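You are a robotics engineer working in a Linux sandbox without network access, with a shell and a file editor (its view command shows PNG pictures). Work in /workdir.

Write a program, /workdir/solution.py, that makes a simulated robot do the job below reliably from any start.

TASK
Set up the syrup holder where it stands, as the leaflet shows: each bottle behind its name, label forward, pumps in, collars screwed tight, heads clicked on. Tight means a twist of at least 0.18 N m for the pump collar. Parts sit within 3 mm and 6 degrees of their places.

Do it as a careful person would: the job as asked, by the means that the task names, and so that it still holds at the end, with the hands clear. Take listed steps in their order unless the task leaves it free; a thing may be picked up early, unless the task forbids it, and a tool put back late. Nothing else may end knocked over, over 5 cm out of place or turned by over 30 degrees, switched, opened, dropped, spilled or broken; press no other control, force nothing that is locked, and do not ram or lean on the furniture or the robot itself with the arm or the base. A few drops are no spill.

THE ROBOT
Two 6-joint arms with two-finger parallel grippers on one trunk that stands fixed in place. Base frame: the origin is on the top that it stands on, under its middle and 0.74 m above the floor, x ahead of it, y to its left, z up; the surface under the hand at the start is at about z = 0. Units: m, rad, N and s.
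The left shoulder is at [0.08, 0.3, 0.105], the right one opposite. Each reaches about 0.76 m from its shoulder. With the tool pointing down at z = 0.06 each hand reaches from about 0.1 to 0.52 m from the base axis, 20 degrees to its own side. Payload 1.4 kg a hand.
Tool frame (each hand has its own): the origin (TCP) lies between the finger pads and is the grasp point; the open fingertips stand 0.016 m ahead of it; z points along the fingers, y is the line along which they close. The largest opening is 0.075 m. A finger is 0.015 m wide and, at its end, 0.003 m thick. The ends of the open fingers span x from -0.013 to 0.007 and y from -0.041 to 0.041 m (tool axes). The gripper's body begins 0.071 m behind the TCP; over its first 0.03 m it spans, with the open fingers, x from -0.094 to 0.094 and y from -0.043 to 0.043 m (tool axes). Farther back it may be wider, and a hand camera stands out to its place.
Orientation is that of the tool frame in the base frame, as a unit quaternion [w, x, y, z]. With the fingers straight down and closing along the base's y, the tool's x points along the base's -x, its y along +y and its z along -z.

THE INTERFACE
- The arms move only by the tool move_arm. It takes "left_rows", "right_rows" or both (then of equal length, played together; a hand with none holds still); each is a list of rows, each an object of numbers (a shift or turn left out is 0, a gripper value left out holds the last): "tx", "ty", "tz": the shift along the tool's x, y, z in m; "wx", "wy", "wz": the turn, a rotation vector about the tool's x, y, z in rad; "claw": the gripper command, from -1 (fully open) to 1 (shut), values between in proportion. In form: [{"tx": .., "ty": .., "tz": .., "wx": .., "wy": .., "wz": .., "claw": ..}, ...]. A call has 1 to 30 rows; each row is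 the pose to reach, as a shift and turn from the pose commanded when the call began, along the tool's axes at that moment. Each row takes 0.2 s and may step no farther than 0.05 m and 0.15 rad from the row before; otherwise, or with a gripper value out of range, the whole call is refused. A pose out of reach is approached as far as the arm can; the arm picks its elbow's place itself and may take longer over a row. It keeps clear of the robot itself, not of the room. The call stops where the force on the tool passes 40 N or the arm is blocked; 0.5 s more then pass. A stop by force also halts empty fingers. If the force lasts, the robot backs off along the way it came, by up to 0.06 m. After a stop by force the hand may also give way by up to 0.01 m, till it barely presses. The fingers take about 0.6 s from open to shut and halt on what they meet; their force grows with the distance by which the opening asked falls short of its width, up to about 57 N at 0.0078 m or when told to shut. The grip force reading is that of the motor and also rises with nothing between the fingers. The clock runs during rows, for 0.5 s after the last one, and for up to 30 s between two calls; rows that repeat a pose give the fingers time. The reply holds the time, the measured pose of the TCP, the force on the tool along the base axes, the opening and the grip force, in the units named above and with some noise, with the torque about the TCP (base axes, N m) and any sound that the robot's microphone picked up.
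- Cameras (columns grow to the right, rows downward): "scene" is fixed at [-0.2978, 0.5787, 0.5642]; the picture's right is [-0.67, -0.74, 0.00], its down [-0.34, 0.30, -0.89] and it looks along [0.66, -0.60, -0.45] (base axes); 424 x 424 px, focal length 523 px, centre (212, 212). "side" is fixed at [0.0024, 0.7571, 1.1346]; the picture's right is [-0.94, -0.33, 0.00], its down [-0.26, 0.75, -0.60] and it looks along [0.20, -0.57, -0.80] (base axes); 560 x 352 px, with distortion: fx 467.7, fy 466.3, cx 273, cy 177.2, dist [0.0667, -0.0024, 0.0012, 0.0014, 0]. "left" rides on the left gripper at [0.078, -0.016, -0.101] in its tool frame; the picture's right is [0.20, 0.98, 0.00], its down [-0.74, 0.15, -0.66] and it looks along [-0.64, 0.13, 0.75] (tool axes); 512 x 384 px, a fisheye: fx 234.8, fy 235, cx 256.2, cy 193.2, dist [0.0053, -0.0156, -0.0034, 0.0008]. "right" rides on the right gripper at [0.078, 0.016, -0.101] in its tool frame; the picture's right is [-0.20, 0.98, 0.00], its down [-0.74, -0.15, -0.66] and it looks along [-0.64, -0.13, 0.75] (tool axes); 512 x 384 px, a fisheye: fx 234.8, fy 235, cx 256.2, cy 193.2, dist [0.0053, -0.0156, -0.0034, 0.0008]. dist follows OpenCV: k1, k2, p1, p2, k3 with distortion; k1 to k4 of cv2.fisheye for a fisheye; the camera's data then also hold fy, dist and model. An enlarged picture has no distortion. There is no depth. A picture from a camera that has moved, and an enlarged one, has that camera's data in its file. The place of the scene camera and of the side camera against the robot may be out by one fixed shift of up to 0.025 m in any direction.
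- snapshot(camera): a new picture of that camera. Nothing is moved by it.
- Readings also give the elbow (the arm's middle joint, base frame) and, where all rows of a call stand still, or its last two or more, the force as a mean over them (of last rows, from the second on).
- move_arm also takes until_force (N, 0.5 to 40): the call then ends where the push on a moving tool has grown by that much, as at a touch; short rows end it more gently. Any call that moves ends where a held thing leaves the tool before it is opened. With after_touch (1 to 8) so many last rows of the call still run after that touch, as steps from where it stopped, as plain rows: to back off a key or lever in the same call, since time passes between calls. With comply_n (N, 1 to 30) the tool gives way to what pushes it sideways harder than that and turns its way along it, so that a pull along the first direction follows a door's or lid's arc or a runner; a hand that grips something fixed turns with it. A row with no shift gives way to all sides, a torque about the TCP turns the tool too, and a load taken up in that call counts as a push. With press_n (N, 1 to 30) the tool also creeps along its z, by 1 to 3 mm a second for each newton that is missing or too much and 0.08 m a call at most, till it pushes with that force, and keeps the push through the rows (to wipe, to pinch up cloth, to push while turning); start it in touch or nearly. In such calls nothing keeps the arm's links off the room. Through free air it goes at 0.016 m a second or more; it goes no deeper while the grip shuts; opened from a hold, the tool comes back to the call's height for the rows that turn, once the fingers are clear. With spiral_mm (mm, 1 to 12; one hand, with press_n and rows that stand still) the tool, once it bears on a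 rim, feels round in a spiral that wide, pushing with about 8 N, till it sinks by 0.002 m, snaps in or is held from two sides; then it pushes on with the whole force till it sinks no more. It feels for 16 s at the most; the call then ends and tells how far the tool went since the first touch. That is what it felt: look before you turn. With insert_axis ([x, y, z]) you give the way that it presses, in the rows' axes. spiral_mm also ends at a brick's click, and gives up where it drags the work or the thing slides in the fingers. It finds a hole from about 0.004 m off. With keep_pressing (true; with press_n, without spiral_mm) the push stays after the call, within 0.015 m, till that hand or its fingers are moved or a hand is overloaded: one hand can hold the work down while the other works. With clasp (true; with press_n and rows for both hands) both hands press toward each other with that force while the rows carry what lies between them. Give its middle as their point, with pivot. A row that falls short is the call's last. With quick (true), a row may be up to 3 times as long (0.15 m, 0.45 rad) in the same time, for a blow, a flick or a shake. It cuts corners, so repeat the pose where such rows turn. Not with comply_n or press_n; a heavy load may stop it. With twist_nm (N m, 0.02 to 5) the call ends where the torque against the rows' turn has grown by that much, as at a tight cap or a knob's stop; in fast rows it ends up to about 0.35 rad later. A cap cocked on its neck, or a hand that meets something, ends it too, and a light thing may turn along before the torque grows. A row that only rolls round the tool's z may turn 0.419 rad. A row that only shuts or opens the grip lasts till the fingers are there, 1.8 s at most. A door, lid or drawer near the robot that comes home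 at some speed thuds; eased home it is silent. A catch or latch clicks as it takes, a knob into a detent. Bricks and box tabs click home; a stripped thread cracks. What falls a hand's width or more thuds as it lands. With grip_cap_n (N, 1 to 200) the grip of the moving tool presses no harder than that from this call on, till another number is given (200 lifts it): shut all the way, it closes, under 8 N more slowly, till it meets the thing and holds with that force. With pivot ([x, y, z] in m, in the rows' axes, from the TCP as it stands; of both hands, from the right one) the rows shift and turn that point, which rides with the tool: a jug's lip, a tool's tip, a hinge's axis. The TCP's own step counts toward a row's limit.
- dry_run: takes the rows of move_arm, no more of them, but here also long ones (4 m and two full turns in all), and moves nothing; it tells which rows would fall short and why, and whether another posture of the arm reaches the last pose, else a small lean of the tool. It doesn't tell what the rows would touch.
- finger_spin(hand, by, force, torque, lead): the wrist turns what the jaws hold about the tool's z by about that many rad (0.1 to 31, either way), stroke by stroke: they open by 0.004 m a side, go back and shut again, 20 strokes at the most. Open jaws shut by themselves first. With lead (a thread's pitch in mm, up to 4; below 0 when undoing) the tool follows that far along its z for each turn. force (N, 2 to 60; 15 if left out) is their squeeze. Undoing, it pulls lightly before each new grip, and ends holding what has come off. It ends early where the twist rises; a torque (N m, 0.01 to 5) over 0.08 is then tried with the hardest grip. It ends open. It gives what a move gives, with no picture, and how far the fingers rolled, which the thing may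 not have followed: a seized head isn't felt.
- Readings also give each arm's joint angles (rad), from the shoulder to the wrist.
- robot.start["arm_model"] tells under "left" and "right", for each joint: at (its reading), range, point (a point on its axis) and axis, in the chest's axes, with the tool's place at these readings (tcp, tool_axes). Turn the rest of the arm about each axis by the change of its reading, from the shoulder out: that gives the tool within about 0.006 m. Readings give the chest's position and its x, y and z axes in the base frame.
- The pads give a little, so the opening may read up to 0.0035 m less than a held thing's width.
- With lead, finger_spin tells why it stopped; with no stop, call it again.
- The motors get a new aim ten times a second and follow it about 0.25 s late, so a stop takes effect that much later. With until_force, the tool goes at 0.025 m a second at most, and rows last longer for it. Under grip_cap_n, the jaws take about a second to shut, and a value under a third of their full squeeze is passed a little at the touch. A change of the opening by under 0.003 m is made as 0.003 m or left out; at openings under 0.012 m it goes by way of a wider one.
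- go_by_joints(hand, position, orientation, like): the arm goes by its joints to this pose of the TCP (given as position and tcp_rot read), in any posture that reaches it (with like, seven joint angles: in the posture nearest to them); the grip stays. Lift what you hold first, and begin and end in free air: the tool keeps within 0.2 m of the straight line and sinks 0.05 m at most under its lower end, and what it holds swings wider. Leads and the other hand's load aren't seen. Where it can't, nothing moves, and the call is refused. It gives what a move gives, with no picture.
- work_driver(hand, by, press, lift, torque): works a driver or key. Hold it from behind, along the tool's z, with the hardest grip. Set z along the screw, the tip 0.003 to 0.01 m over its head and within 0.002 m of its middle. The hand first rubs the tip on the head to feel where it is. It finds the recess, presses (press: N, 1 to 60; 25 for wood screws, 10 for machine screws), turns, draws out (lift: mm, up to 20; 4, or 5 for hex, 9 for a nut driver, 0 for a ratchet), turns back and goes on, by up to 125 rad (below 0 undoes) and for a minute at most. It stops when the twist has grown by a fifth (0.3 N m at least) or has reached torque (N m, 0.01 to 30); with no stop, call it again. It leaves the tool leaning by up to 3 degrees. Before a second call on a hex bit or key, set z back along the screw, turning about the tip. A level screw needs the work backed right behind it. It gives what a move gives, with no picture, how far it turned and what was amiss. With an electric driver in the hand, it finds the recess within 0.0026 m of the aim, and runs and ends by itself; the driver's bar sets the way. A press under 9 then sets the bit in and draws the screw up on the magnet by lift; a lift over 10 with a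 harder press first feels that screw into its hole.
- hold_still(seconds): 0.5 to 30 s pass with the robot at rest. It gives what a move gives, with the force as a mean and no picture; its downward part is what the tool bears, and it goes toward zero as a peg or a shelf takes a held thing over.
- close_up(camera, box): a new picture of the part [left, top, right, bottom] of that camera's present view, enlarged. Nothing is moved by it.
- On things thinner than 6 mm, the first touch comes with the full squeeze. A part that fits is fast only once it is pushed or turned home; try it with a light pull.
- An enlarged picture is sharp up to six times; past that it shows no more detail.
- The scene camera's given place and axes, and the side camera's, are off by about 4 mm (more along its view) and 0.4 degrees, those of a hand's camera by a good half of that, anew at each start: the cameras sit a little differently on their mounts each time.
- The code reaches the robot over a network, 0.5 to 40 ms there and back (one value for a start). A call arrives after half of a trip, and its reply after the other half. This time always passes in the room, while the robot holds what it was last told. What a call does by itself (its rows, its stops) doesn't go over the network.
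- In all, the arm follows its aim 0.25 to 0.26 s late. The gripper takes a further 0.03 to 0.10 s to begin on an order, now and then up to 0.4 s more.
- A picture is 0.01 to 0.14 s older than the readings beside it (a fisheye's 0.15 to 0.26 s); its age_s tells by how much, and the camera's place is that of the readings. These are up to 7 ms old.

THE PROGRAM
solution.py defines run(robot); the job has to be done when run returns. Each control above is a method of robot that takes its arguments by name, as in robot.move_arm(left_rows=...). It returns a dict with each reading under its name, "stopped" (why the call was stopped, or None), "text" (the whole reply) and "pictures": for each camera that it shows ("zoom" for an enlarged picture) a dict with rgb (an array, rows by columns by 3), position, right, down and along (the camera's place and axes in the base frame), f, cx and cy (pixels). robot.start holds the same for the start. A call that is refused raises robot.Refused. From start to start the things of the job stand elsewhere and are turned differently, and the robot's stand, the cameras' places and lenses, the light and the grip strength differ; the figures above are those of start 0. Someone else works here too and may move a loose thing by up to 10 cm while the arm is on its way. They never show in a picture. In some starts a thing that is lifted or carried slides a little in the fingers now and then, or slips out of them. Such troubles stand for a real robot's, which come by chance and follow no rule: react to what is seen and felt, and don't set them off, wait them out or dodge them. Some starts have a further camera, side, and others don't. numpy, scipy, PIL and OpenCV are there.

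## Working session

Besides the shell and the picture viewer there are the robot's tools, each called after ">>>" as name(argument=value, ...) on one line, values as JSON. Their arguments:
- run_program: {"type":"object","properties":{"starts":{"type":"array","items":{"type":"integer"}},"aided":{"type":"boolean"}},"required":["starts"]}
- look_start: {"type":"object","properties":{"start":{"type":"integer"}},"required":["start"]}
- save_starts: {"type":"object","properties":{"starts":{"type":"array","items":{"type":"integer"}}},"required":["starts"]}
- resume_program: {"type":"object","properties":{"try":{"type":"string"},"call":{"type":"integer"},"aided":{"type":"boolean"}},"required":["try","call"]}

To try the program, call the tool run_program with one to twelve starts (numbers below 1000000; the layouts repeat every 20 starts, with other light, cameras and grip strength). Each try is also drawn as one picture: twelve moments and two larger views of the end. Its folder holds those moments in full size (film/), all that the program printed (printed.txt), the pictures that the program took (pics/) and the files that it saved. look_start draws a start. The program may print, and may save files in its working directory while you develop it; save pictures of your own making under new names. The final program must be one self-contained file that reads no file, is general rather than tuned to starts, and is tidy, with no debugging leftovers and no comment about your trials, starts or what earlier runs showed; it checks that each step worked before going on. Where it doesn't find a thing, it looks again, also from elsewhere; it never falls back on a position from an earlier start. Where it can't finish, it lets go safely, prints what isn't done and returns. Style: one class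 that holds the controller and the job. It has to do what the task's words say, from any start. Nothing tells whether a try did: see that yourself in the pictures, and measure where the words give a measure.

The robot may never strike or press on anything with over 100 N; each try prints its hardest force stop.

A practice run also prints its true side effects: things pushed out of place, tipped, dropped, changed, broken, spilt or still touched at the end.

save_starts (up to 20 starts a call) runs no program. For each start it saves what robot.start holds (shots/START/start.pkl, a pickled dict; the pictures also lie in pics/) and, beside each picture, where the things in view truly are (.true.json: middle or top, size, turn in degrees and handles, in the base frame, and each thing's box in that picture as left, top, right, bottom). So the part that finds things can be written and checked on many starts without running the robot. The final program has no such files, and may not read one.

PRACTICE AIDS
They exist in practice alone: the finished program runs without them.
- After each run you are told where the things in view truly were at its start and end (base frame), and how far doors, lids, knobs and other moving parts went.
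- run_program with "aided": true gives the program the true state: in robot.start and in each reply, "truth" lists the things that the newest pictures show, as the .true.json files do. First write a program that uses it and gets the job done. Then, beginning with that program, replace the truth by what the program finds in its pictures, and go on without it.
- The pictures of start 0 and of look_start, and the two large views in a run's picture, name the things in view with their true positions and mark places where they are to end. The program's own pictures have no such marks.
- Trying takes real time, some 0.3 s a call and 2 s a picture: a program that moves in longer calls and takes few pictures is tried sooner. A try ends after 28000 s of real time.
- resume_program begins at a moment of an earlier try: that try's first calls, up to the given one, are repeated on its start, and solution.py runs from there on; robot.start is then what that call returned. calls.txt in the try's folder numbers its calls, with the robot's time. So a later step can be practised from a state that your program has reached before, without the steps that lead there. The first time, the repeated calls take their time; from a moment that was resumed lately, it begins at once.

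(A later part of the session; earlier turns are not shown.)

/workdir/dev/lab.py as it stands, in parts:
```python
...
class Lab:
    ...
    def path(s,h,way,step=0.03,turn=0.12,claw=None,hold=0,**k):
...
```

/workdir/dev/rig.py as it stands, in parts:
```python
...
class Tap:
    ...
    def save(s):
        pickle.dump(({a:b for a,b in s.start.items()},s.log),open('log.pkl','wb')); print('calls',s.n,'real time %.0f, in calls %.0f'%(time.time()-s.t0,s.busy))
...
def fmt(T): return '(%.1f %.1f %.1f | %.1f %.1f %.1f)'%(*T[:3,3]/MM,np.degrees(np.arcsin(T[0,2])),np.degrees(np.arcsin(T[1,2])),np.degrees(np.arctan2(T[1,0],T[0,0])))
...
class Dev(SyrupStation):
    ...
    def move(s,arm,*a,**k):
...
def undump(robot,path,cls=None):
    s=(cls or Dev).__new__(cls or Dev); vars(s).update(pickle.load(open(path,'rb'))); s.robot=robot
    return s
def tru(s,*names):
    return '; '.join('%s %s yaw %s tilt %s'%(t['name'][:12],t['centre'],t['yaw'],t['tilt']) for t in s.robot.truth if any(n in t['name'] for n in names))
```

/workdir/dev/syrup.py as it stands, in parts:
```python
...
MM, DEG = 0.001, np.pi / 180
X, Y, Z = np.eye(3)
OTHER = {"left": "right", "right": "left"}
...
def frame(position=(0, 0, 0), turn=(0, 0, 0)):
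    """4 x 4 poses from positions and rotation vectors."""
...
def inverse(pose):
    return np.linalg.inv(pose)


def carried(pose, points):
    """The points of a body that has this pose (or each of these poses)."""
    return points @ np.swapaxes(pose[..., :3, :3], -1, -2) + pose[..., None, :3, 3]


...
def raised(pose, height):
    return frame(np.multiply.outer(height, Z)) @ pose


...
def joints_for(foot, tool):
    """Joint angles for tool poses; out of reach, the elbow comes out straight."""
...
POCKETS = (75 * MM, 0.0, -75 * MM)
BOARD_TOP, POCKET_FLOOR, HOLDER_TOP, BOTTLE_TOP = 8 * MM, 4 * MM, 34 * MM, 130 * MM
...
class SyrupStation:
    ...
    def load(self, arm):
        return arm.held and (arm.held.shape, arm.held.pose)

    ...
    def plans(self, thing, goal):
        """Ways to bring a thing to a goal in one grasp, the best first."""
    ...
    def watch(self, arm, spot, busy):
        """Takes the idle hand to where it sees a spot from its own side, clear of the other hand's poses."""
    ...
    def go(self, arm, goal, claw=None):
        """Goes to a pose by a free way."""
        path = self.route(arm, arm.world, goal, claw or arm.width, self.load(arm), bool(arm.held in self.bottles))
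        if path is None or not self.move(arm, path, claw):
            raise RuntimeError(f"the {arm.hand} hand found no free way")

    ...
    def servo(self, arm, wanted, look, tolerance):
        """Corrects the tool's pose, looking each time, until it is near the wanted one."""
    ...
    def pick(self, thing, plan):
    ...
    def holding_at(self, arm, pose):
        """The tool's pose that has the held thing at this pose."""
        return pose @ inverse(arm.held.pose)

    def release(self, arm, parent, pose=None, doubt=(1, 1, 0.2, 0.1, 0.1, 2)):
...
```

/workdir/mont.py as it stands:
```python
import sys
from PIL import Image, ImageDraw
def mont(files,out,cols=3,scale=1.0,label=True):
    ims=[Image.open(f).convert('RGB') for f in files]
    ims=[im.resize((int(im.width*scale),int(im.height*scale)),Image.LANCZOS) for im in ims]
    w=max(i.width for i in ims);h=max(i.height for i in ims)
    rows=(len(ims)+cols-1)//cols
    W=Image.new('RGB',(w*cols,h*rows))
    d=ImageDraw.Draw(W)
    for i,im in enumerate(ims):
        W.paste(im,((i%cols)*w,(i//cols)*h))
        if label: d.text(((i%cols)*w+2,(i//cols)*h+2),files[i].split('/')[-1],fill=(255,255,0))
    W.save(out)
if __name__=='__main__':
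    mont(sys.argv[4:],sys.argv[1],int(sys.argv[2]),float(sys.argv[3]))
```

```bash
cd /workdir; cat > solution.py <<'E'
import sys; sys.path.insert(0,'/workdir/dev')
from rig import *
def run(robot):
    r=Tap(robot); s=undump(r,'/workdir/dev/s_35.pkl'); s.keep=s.loud=True
    try:
        for k in (1,):
            b=s.bottles[k]; s.focus=[b,s.holder]
            goal=lambda: s.holder.world@frame((0,POCKETS[k],POCKET_FLOOR))
            plan=s.plans(b,goal())[0]; arm=plan.arm; other=s.arms[OTHER[arm.hand]]
            s.watch(other,goal()[:3,3],[b.world@plan.grasp,goal()@plan.grasp])
            s.pick(b,plan); print(tru(s,b.name))
            at=lambda h: s.holding_at(arm,raised(goal(),h))
            def look():
                s.look(arm,carried(b.world,.04*Z[None])[0],.09); s.look(other,carried(b.world,.05*Z[None])[0],.1); print('     ',fmt(inverse(goal())@b.world),tru(s,b.name))
            s.go(arm,at(.045)); s.look(arm); s.look(other); look()
            s.servo(arm,lambda: at(.036),look,.8*MM)
            for h in (.024,.01,-.002):
                s.move(arm,[at(h)],speed=.04); look()
            s.release(arm,s.holder,frame((0,POCKETS[k],POCKET_FLOOR))); s.look(arm); look()
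    except Exception: traceback.print_exc()
    finally: r.save()
E
```

```text
(no output)
```

>>> resume_program(try="runs/010_start35", call=42, aided=true)

```text
start 35: the program ran to its end; ended at 179 s after 57 calls; force stops 0; side effects: none; picture: runs/011_start35/film.png
truly, at the start (base frame, m): vanilla syrup bottle middle [0.42, 0.102, 0.073], turned -90.0 degrees; syrup pump middle [0.425, -0.062, 0.094], turned -90.0 degrees; caramel syrup bottle middle [0.42, 0.014, 0.073], turned -90.0 degrees; syrup pump middle [0.425, -0.127, 0.094], turned -90.0 degrees; mint syrup bottle middle [0.434, 0.192, 0.073], turned 83.0 degrees; syrup pump middle [0.425, -0.192, 0.094], turned -90.0 degrees; pump collar middle [0.223, 0.185, 0.017], turned 90.0 degrees; pump head middle [0.22, -0.186, 0.019], turned 0.0 degrees; pump collar middle [0.291, 0.185, 0.017], turned 90.0 degrees; pump head middle [0.282, -0.186, 0.019], turned 0.0 degrees; pump collar middle [0.353, 0.185, 0.017], turned 90.0 degrees; pump head middle [0.344, -0.186, 0.019], turned 0.0 degrees; syrup leaflet middle [0.551, -0.466, 0.133], turned -88.0 degrees; small drying board middle [0.335, 0.0, 0.067], turned -90.0 degrees; syrup holder middle [0.265, 0.0, 0.025], turned -90.0 degrees; yellow bar cloth middle [0.321, 0.699, 0.023], its own corners [[0.331, 0.802, 0.012], [0.331, 0.694, 0.005], [0.335, 0.575, 0.038], [0.234, 0.734, 0.005]], 33% lying open
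truly, at the end (base frame, m): vanilla syrup bottle middle [0.42, 0.102, 0.073], turned -90.0 degrees; syrup pump middle [0.425, -0.062, 0.094], turned -90.0 degrees; caramel syrup bottle middle [0.265, -0.001, 0.081], turned -91.0 degrees; syrup pump middle [0.425, -0.127, 0.094], turned -90.0 degrees; mint syrup bottle middle [0.434, 0.192, 0.073], turned 83.0 degrees; syrup pump middle [0.425, -0.192, 0.094], turned -90.0 degrees; pump collar middle [0.223, 0.185, 0.017], turned 90.0 degrees; pump head middle [0.22, -0.186, 0.019], turned 0.0 degrees; pump collar middle [0.291, 0.185, 0.017], turned 90.0 degrees; pump head middle [0.282, -0.186, 0.019], turned 0.0 degrees; pump collar middle [0.353, 0.185, 0.017], turned 90.0 degrees; pump head middle [0.344, -0.186, 0.019], turned 0.0 degrees; syrup holder middle [0.265, 0.0, 0.025], turned -90.0 degrees; small drying board middle [0.335, 0.0, 0.067], turned -90.0 degrees; syrup leaflet middle [0.551, -0.466, 0.133], turned -88.0 degrees
 0.9 35.1 | -0.2 -0.1 -0.1) caramel syru [0.266, 0.001, 0.111] yaw -90.0 tilt 0
  move 35 l by [-0.5 -0.6  0.9] 0° off [ 0.4  0.8 -0.1] [ 0.1 -0.2 -0.1] F [-0. -1. -4.] w 27.2
  look 36 l Z ok hol 128:1.00 car 202:0.60 held(256.1 1.4 47.6 | -0.1 -0.2 1.7)
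  look 37 r Z ok hol 157:0.95 car 164:0.74 held(256.2 1.3 47.5 | -0.1 -0.2 1.8)
      (0.8 1.2 35.7 | -0.2 -0.1 -0.0) caramel syru [0.266, 0.001, 0.112] yaw -90.0 tilt 0
  move 38 l by [-0.4 -0.9  0.3] 0° off [0.4 0.3 3.7] [-0.4  0.2  0.2] F [-0.  1. -5.] w 27.2
  look 39 l Z ok hol 125:1.00 car 202:0.60 held(255.7 -0.6 51.9 | 0.2 0.4 2.0)
  look 40 r Z ok hol 157:0.95 car 158:0.75 held(255.7 -0.7 51.7 | 0.2 0.4 2.1)
      (0.2 -0.8 40.0 | 0.1 0.5 0.3) caramel syru [0.266, 0.0, 0.116] yaw -90.0 tilt 1
  move 41 l by [-0.5 -0.2 -3.9] 1° off [ 0.2 -0.2  1.8] [-0.4 -0.1  0.2] F [ 2. -0. -2.] w 27.2
  look 42 l Z ok hol 127:1.00 car 202:0.61 held(255.5 -0.3 49.3 | 0.2 0.3 2.1)
  look 43 r Z ok hol 157:0.95 car 162:0.75 held(255.6 -0.4 49.2 | 0.2 0.3 2.1)
      (0.2 -0.5 37.4 | 0.1 0.4 0.3) caramel syru [0.266, 0.0, 0.113] yaw -90.0 tilt 1
  move 44 l by [ -0.4  -0.2 -13.4] 0° off [ 0.3  1.  -1. ] [0.2 0.3 0.2] F [ 2. -1. -1.] w 27.2
  look 45 l Z ok hol 131:1.00 car 170:0.56 held(254.4 0.4 35.1 | 0.5 -0.2 1.8)
  look 46 r Z ok hol 158:0.94 car 151:0.72 held(254.1 0.4 34.2 | 0.7 0.4 2.9)
      (-1.4 0.3 22.4 | 0.6 0.5 1.1) caramel syru [0.265, 0.0, 0.099] yaw -90.0 tilt 0
  move 47 l by [  0.1  -1.3 -12.4] 1° off [ 0.2 -0.3 -1.7] [ 0.1 -0.2  0.3] F [-0. -1. -4.] w 27.2
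  look 48 l Z ok hol 134:1.00 car 168:0.55 held(254.9 -0.2 20.5 | -0.0 -0.8 1.5)
  look 49 r Z ok hol 158:0.94 car 154:0.65 held(255.0 -0.4 20.6 | 0.0 -0.7 1.6)
      (-0.6 -0.4 8.8 | -0.1 -0.6 -0.2) caramel syru [0.265, -0.001, 0.085] yaw -91.0 tilt 1
  move 50 l by [  0.8   1.7 -10.8] 1° off [-0.9 -0.3  7.1] [-0.1 -0.3 -0.5] F [ 1. -2.  2.] w 27.2
  look 51 l Z ok hol 134:1.00 car 166:0.62 held(254.1 0.9 18.4 | 0.1 -0.5 0.4)
  look 52 r Z ok hol 158:0.94 car 161:0.67 held(255.5 -0.6 16.6 | -0.0 0.6 1.7)
      (-0.1 -0.5 4.7 | -0.1 0.7 -0.1) caramel syru [0.265, 0.0, 0.081] yaw -91.0 tilt 0
  move 54 l by [-14.6  12.6  35.1] 0° off [ 0.9 -1.5 -1.9] [-0.4 -0.3  0.1] F [ 0.  0. -2.] w 43.1
  look 55 l W ok hol 121:0.91 car 170:0.59
  look 56 l Z ok hol 129:1.00 car 170:0.55
  look 57 r Z ok hol 160:0.94 car 167:0.62
      (0.6 -0.7 4.0 | -0.1 1.0 -0.6) caramel syru [0.265, -0.001, 0.081] yaw -91.0 tilt 0
calls 57 real time 94, in calls 65
```

```bash
cd /workdir; head -42 runs/011_start35/printed.txt | cut -c1-150; python3 mont.py pics/m.png 4 0.72 runs/011_start35/v0{04,13,17,20,42,43,48,56}.jpg 2>&1 | tail -1; ls runs/011_start35/*.jpg | xargs -n1 basename | tr '\n' ' '
```

```text
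  move 1 l by [ 176.1 -187.8  -46.3] 7° off [-4.9  2.2  2.1] [ 0.  -0.1 -0.5] F [-2.  2. -1.] w 42.9
  look 2 l W ok hol 15:1.00 car 208:0.58 min 99:0.40
  look 3 l Z ok car 208:0.63
  move 4 l by [ 12.1  -9.4 -26.4] 1° off [ 1.4 -0.8  0.6] [-0.2 -0.1  0.2] F [-2.  2. -2.] w 42.9
  look 5 l Z ok car 208:0.60
  move 6 l by [  4.3  -2.8 -13.2] 0° off [ 0.8 -1.3  2. ] [-0.1 -0.4  0.2] F [-1. -1.  0.] w 42.9
  look 7 l Z ok car 208:0.58
  move 8 l by [-0.6  1.  -2.2] 1° off [-1.5 -0.7 -2. ] [ 0.1  0.2 -0.2] F [-3.  1. -2.] w 42.9
  look 9 l Z ok car 208:0.61
  move 10 l by [1.7 1.1 1.9] 0° off [ 0.1 -0.4 -0.7] [-0.1 -0.  -0.2] F [-1.  0.  1.] w 42.9
  look 11 l Z ok car 208:0.61
  move 12 l by [-0.9 -1.5  1.5] 0° off [ 0.7  1.1 -0. ] [-0.1  0.  -0. ] F [ 5. -5.  3.] w 42.9
  look 13 l Z ok car 208:0.61
  move 14 l by [-0.9 -1.4  0.5] 0° off [ 0.7  0.7 -0.4] [0.  0.2 0.3] F [-8.  7. -6.] w 42.9
  look 15 l Z ok car 208:0.59
  look 17 l Z ok car 202:0.74 held(407.3 20.7 10.3 | -0.1 -0.7 1.9)
  move 18 l by [ 0.  0. 42.] 0° off [ -4.3   3.8 -12.3] [ 1.3  2.2 -0. ] F [-2.  1. -6.] w 27.2
  look 19 l W ok hol 21:1.00 car 202:0.70 min 72:0.44 held(398.2 27.0 39.2 | 2.1 -1.9 1.4)
  look 20 l Z ok car 202:0.72 held(398.1 27.2 39.6 | 2.0 -1.8 1.5)
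caramel syru [0.413, 0.019, 0.102] yaw -90.0 tilt 3
  move 21 l by [-148.1  -23.9   17. ] 3° off [-1.3  3.2 -3.2] [ 1.2  0.1 -0.2] F [-1.  3. -6.] w 27.2
  look 22 l W ok hol 113:0.89 car 202:0.61 held(253.6 2.5 55.1 | 0.2 -0.6 1.5)
  look 23 r W ok hol 175:0.82 car 157:0.64 held(254.6 1.8 53.8 | 0.4 -0.8 1.7)
  look 24 l Z ok hol 125:1.00 car 202:0.62 held(254.8 2.2 53.8 | 0.4 -0.7 1.6)
/workdir/dev/syrup.py:657: RuntimeWarning: invalid value encountered in sqrt
  return np.sqrt(np.diag(self.cov)[thing.at][:3].max())
  look 25 r Z ok hol 155:0.95 car 158:0.82 held(255.4 1.4 52.4 | 0.7 0.2 3.1)
      (0.3 1.5 40.7 | 0.5 0.2 1.2) caramel syru [0.266, 0.001, 0.117] yaw -90.0 tilt 0
  move 26 l by [-1.5 -1.9 -4.7] 1° off [-0.3 -1.   3.4] [-0.1  0.1  0.3] F [ 1.  0. -2.] w 27.2
  look 27 l Z ok hol 125:1.00 car 202:0.67 held(253.5 0.4 54.0 | -0.4 -0.7 1.1)
  look 28 r Z ok hol 157:0.95 car 159:0.73 held(254.9 -0.9 51.2 | 0.1 -0.8 1.5)
      (-0.3 -0.9 39.4 | -0.1 -0.8 -0.4) caramel syru [0.265, -0.002, 0.115] yaw -90.0 tilt 0
  move 29 l by [ 0.3  2.7 -3.5] 1° off [ 0.2 -0.8 -6.2] [ 0.8  0.3 -0.2] F [ 1. -2. -2.] w 27.2
  look 30 l Z ok hol 130:1.00 car 202:0.62 held(254.6 1.3 40.9 | 0.5 -1.1 1.3)
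  look 31 r Z ok hol 157:0.95 car 178:0.70 held(254.7 1.1 40.7 | 0.5 -1.1 1.4)
      (-0.6 1.1 28.9 | 0.3 -1.0 -0.4) caramel syru [0.265, 0.0, 0.105] yaw -90.0 tilt 1
  move 32 l by [-0.2  1.2  7. ] 1° off [-0.2  0.3 -0.9] [ 0.1 -0.2 -0.2] F [ 0.  0. -4.] w 27.2
  look 33 l Z ok hol 127:1.00 car 202:0.61 held(256.3 1.1 47.0 | -0.1 -0.2 1.7)
  look 34 r Z ok hol 157:0.95 car 164:0.70 held(256.3 1.0 46.8 | -0.1 -0.2 1.8)
      (0.9 0.9 35.1 | -0.2 -0.1 -0.1) caramel syru [0.266, 0.001, 0.111] yaw -90.0 tilt 0
  move 35 l by [-0.5 -0.6  0.9] 0° off [ 0.4  0.8 -0.1] [ 0.1 -0.2 -0.1] F [-0. -1. -4.] w 27.2
  look 36 l Z ok hol 128:1.00 car 202:0.60 held(256.1 1.4 47.6 | -0.1 -0.2 1.7)
FileNotFoundError: [Errno 2] No such file or directory: 'runs/011_start35/v004.jpg'
v002.jpg v003.jpg v005.jpg v007.jpg v009.jpg v011.jpg v013.jpg v015.jpg v017.jpg v019.jpg v020.jpg v022.jpg v023.jpg v024.jpg v025.jpg v027.jpg v028.jpg v030.jpg v031.jpg v033.jpg v034.jpg v036.jpg v037.jpg v039.jpg v040.jpg v042.jpg v043.jpg v045.jpg v046.jpg v048.jpg v049.jpg v051.jpg v052.jpg v055.jpg v056.jpg v057.jpg 
```

```bash
cd /workdir; python3 mont.py pics/m.png 3 0.8 runs/011_start35/v0{03,15,20,42,43,56}.jpg
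```

```text
(no output)
```

View /workdir/pics/m.png

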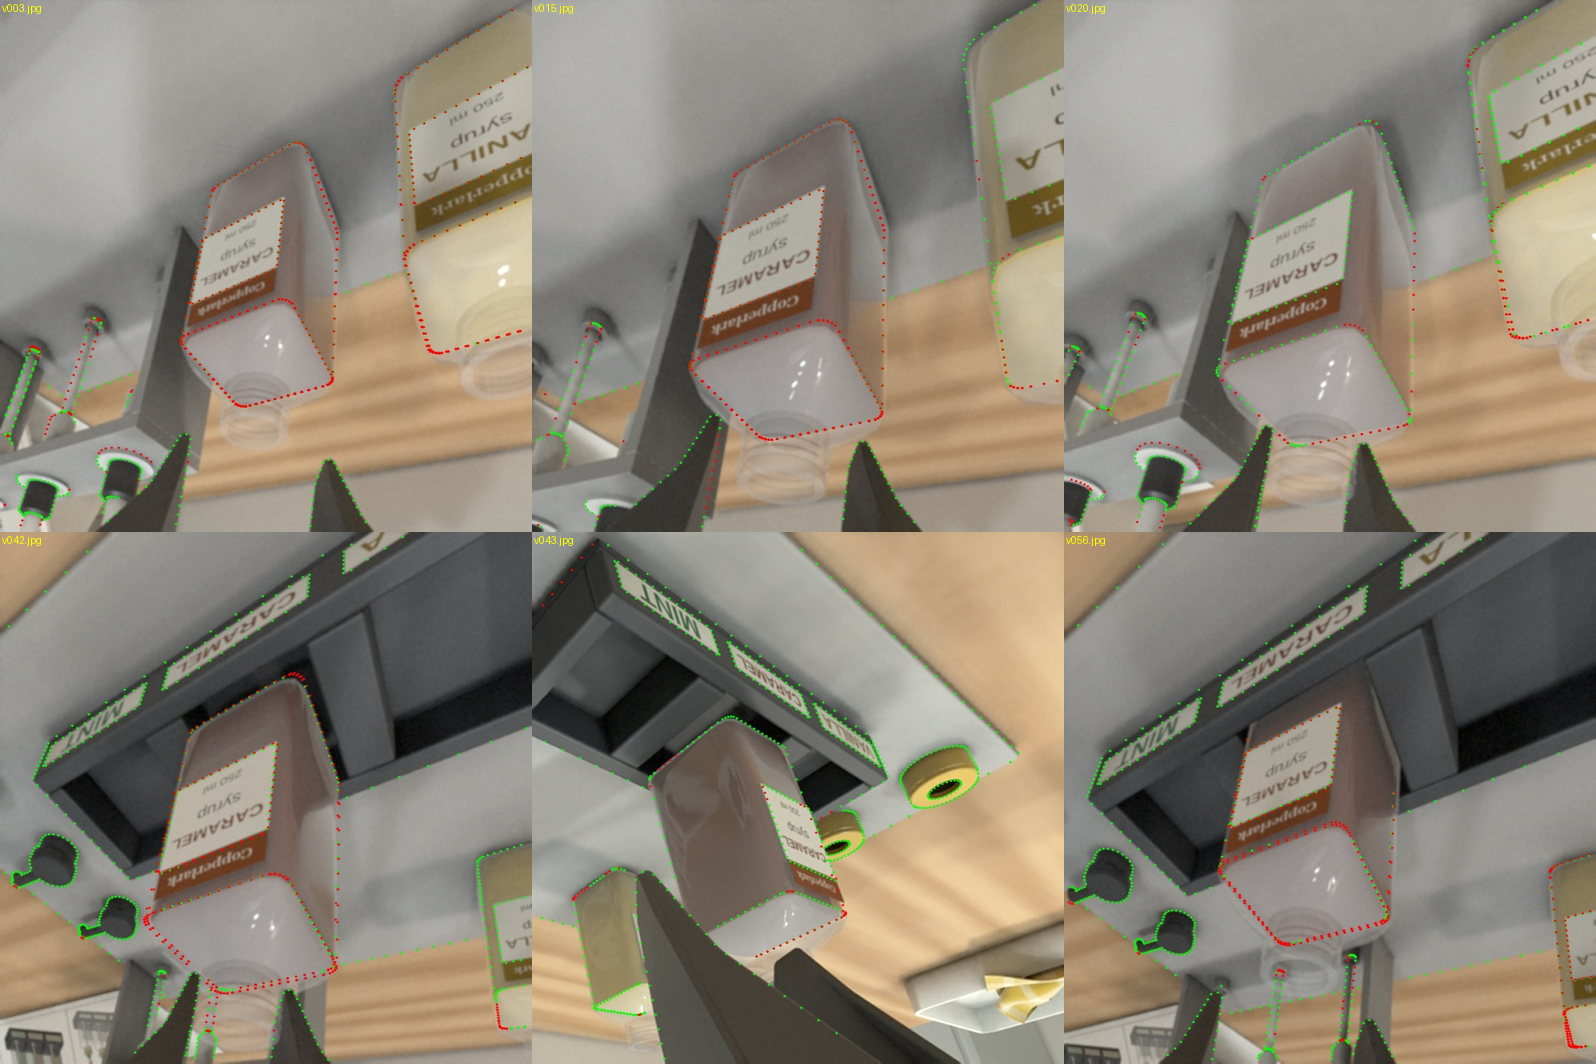

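```bash
cd /workdir/dev; cat > a1.py <<'E'
from rig import *
start,log=pickle.load(open(sys.argv[1]+'/log.pkl','rb')); h=sys.argv[2]
s=undump(None,'s_35.pkl'); a=s.arms[h]
def rd(r):
    w,*x=r[h+'_tcp_rot']; return frame(r[h+'_position'],Rotation.from_quat([*x,w]).as_rotvec())
prev=rd(start); cmd=prev; t0=start['t']
print('err',(a.error[:24]/DEG).reshape(4,6).round(2))
for n,(name,k,r) in enumerate(log,1):
    if name!='move_arm' or h+'_rows' not in k: continue
    row=k[h+'_rows'][-1]; L=frame([row.get(x,0) for x in('tx','ty','tz')],[row.get(x,0) for x in('wx','wy','wz')])
    now=rd(r); J=lambda T: joints_for(a.foot,T)/DEG
    cmd=cmd@L
    print(n,'dt%.0f'%(r['t']-t0),len(k[h+'_rows']),'ask',(J(prev@L)-J(prev)).round(2),'got',(J(now)-J(prev)).round(2),'lag',(J(cmd)-J(now)).round(1)); prev=now; t0=r['t']
E
python3 a1.py ../runs/011_start35 left | sed 's/  */ /g'
```

```text
err [[ 1.33 -0.13 0.9 3.48 0.25 -4.45]
 [-0.15 0.09 -0.12 0.09 0.03 -0.1 ]
 [ 0. 0.19 0.02 0.03 -0. -0. ]
 [-0.08 0.07 -0.05 0.03 0.02 -0.02]]
1 dt4 12 ask [-20.67 48. -32.51 -18.86 -12.47 -24.36] got [-20.9 47.42 -32.01 -18.48 -12.43 -24.2 ] lag [ 0.2 0.6 -0.5 -0.4 -0. -0.2]
4 dt4 6 ask [-0.16 3.73 0.72 -3.21 -0.31 -0.79] got [-0.1 3.92 0.4 -3.32 -0.32 -0.98] lag [ 0.2 0.5 -0.3 -0.2 -0. 0. ]
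6 dt2 4 ask [ 0.18 0.85 1.85 -2.68 0.39 0.54] got [ 0.02 0.88 1.43 -2.66 0.07 0.26] lag [ 0.3 0.4 0.1 -0.2 0.3 0.3]
8 dt2 2 ask [0.38 0.13 0.21 0.09 0.55 0.34] got [ 0.19 0.07 0.72 -0.2 0.61 0.37] lag [ 0.5 0.5 -0.5 0.1 0.2 0.3]
10 dt2 2 ask [ 0.5 0.11 -0.49 0.39 -0.08 -0.04] got [ 0.47 0.11 -0.31 0.15 0. 0.1 ] lag [ 0.5 0.5 -0.7 0.4 0.1 0.1]
12 dt2 2 ask [-0.37 0.07 -0.45 0.37 -0.16 -0.31] got [-0.15 -0. -0.32 0.28 0.03 -0.16] lag [ 0.3 0.6 -0.8 0.4 -0. -0. ]
14 dt2 2 ask [-0.35 0.09 -0.26 0.19 -0.07 -0.14] got [-0.2 0.31 -0.5 0.41 -0.07 -0.33] lag [ 0.2 0.4 -0.5 0.2 -0. 0.2]
16 dt2 4 ask [0. 0. 0. 0. 0. 0.] got [-0.08 0.28 -0.62 0.34 -0.04 -0.07] lag [ 0.3 0.1 0.1 -0.1 -0. 0.3]
18 dt2 6 ask [ 0.25 2.45 -13.33 10.84 0.04 0.16] got [ 0.33 2.78 -11.42 11. 0.18 0.14] lag [ 0.2 -0.2 -1.8 -0.3 -0.2 0.3]
21 dt6 12 ask [-19.53 -21.84 24.02 -4.05 -8.29 -18.42] got [-19.7 -22.02 24.94 -4.05 -8.77 -17.94] lag [ 0.3 -0.5 -1.1 -1.3 -0.4 0.1]
26 dt4 3 ask [-0.61 -0.12 1.35 -1.33 -0.26 0.74] got [-0.71 0.18 0.24 -0.51 -0.35 0.29] lag [ 0.4 -0.8 -0. -2.1 -0.3 0.6]
29 dt2 3 ask [ 0.68 -1.11 2.27 -1.65 0.28 -0.13] got [ 0.55 -0.43 2.77 -2.1 0.22 0.07] lag [ 0.5 -1.5 -0.5 -1.7 -0.2 0.4]
32 dt2 3 ask [ 0.27 -0.87 -0.45 0.36 0.08 -0.31] got [ 0.18 -1.04 -0.03 0.05 -0.05 -0.16] lag [ 0.6 -1.3 -0.8 -1.4 -0. 0.2]
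35 dt2 2 ask [-0. 0.16 -0.41 0.32 0.19 -0.17] got [ 0.02 -0. -0.18 0.18 0.01 0.02] lag [ 0.6 -1.2 -1.1 -1.3 0.1 0. ]
38 dt2 2 ask [-0.06 0.15 -0.23 0.11 0.16 -0.18] got [ 0.24 0.05 -0.9 0.6 0.53 -0.27] lag [ 0.3 -1.1 -0.4 -1.7 -0.2 0.1]
41 dt2 3 ask [-0.37 0.15 0.71 -0.47 -0.2 0.16] got [-0.27 -0.08 0.64 -0.56 -0.07 0.01] lag [ 0.2 -0.8 -0.4 -1.6 -0.4 0.3]
44 dt3 4 ask [-0.37 -0.24 3.27 -2.75 -0.13 0.16] got [-0.15 -0.11 3.3 -2.61 0.02 0.15] lag [-0. -0.9 -0.5 -1.8 -0.5 0.3]
47 dt3 4 ask [-0.5 -0.04 2.88 -2.85 -0.36 0.91] got [-0.68 0.04 3.19 -3.23 -0.76 0.65] lag [ 0.2 -0.9 -0.9 -1.4 -0.2 0.6]
50 dt3 4 ask [ 0.56 -0.75 3.39 -3.03 0.3 -0.04] got [ 0.37 -0.95 2.07 -1.84 0.25 0.32] lag [ 0.4 -0.6 0.4 -2.6 -0.1 0.3]
53 dt3 4 ask [0. 0. 0. 0. 0. 0.] got [-0.03 -0.19 -0.06 -1.43 0.01 -0.03] lag [ 0.4 -0.4 0.4 -1.2 -0.1 0.3]
54 dt2 6 ask [-1.02 -2.8 -5.24 8.14 -0.31 -0.75] got [-1.1 -2.97 -4.42 6.93 -0.43 -0.9 ] lag [ 0.5 -0.4 -0.2 -0. 0. 0.4]
```

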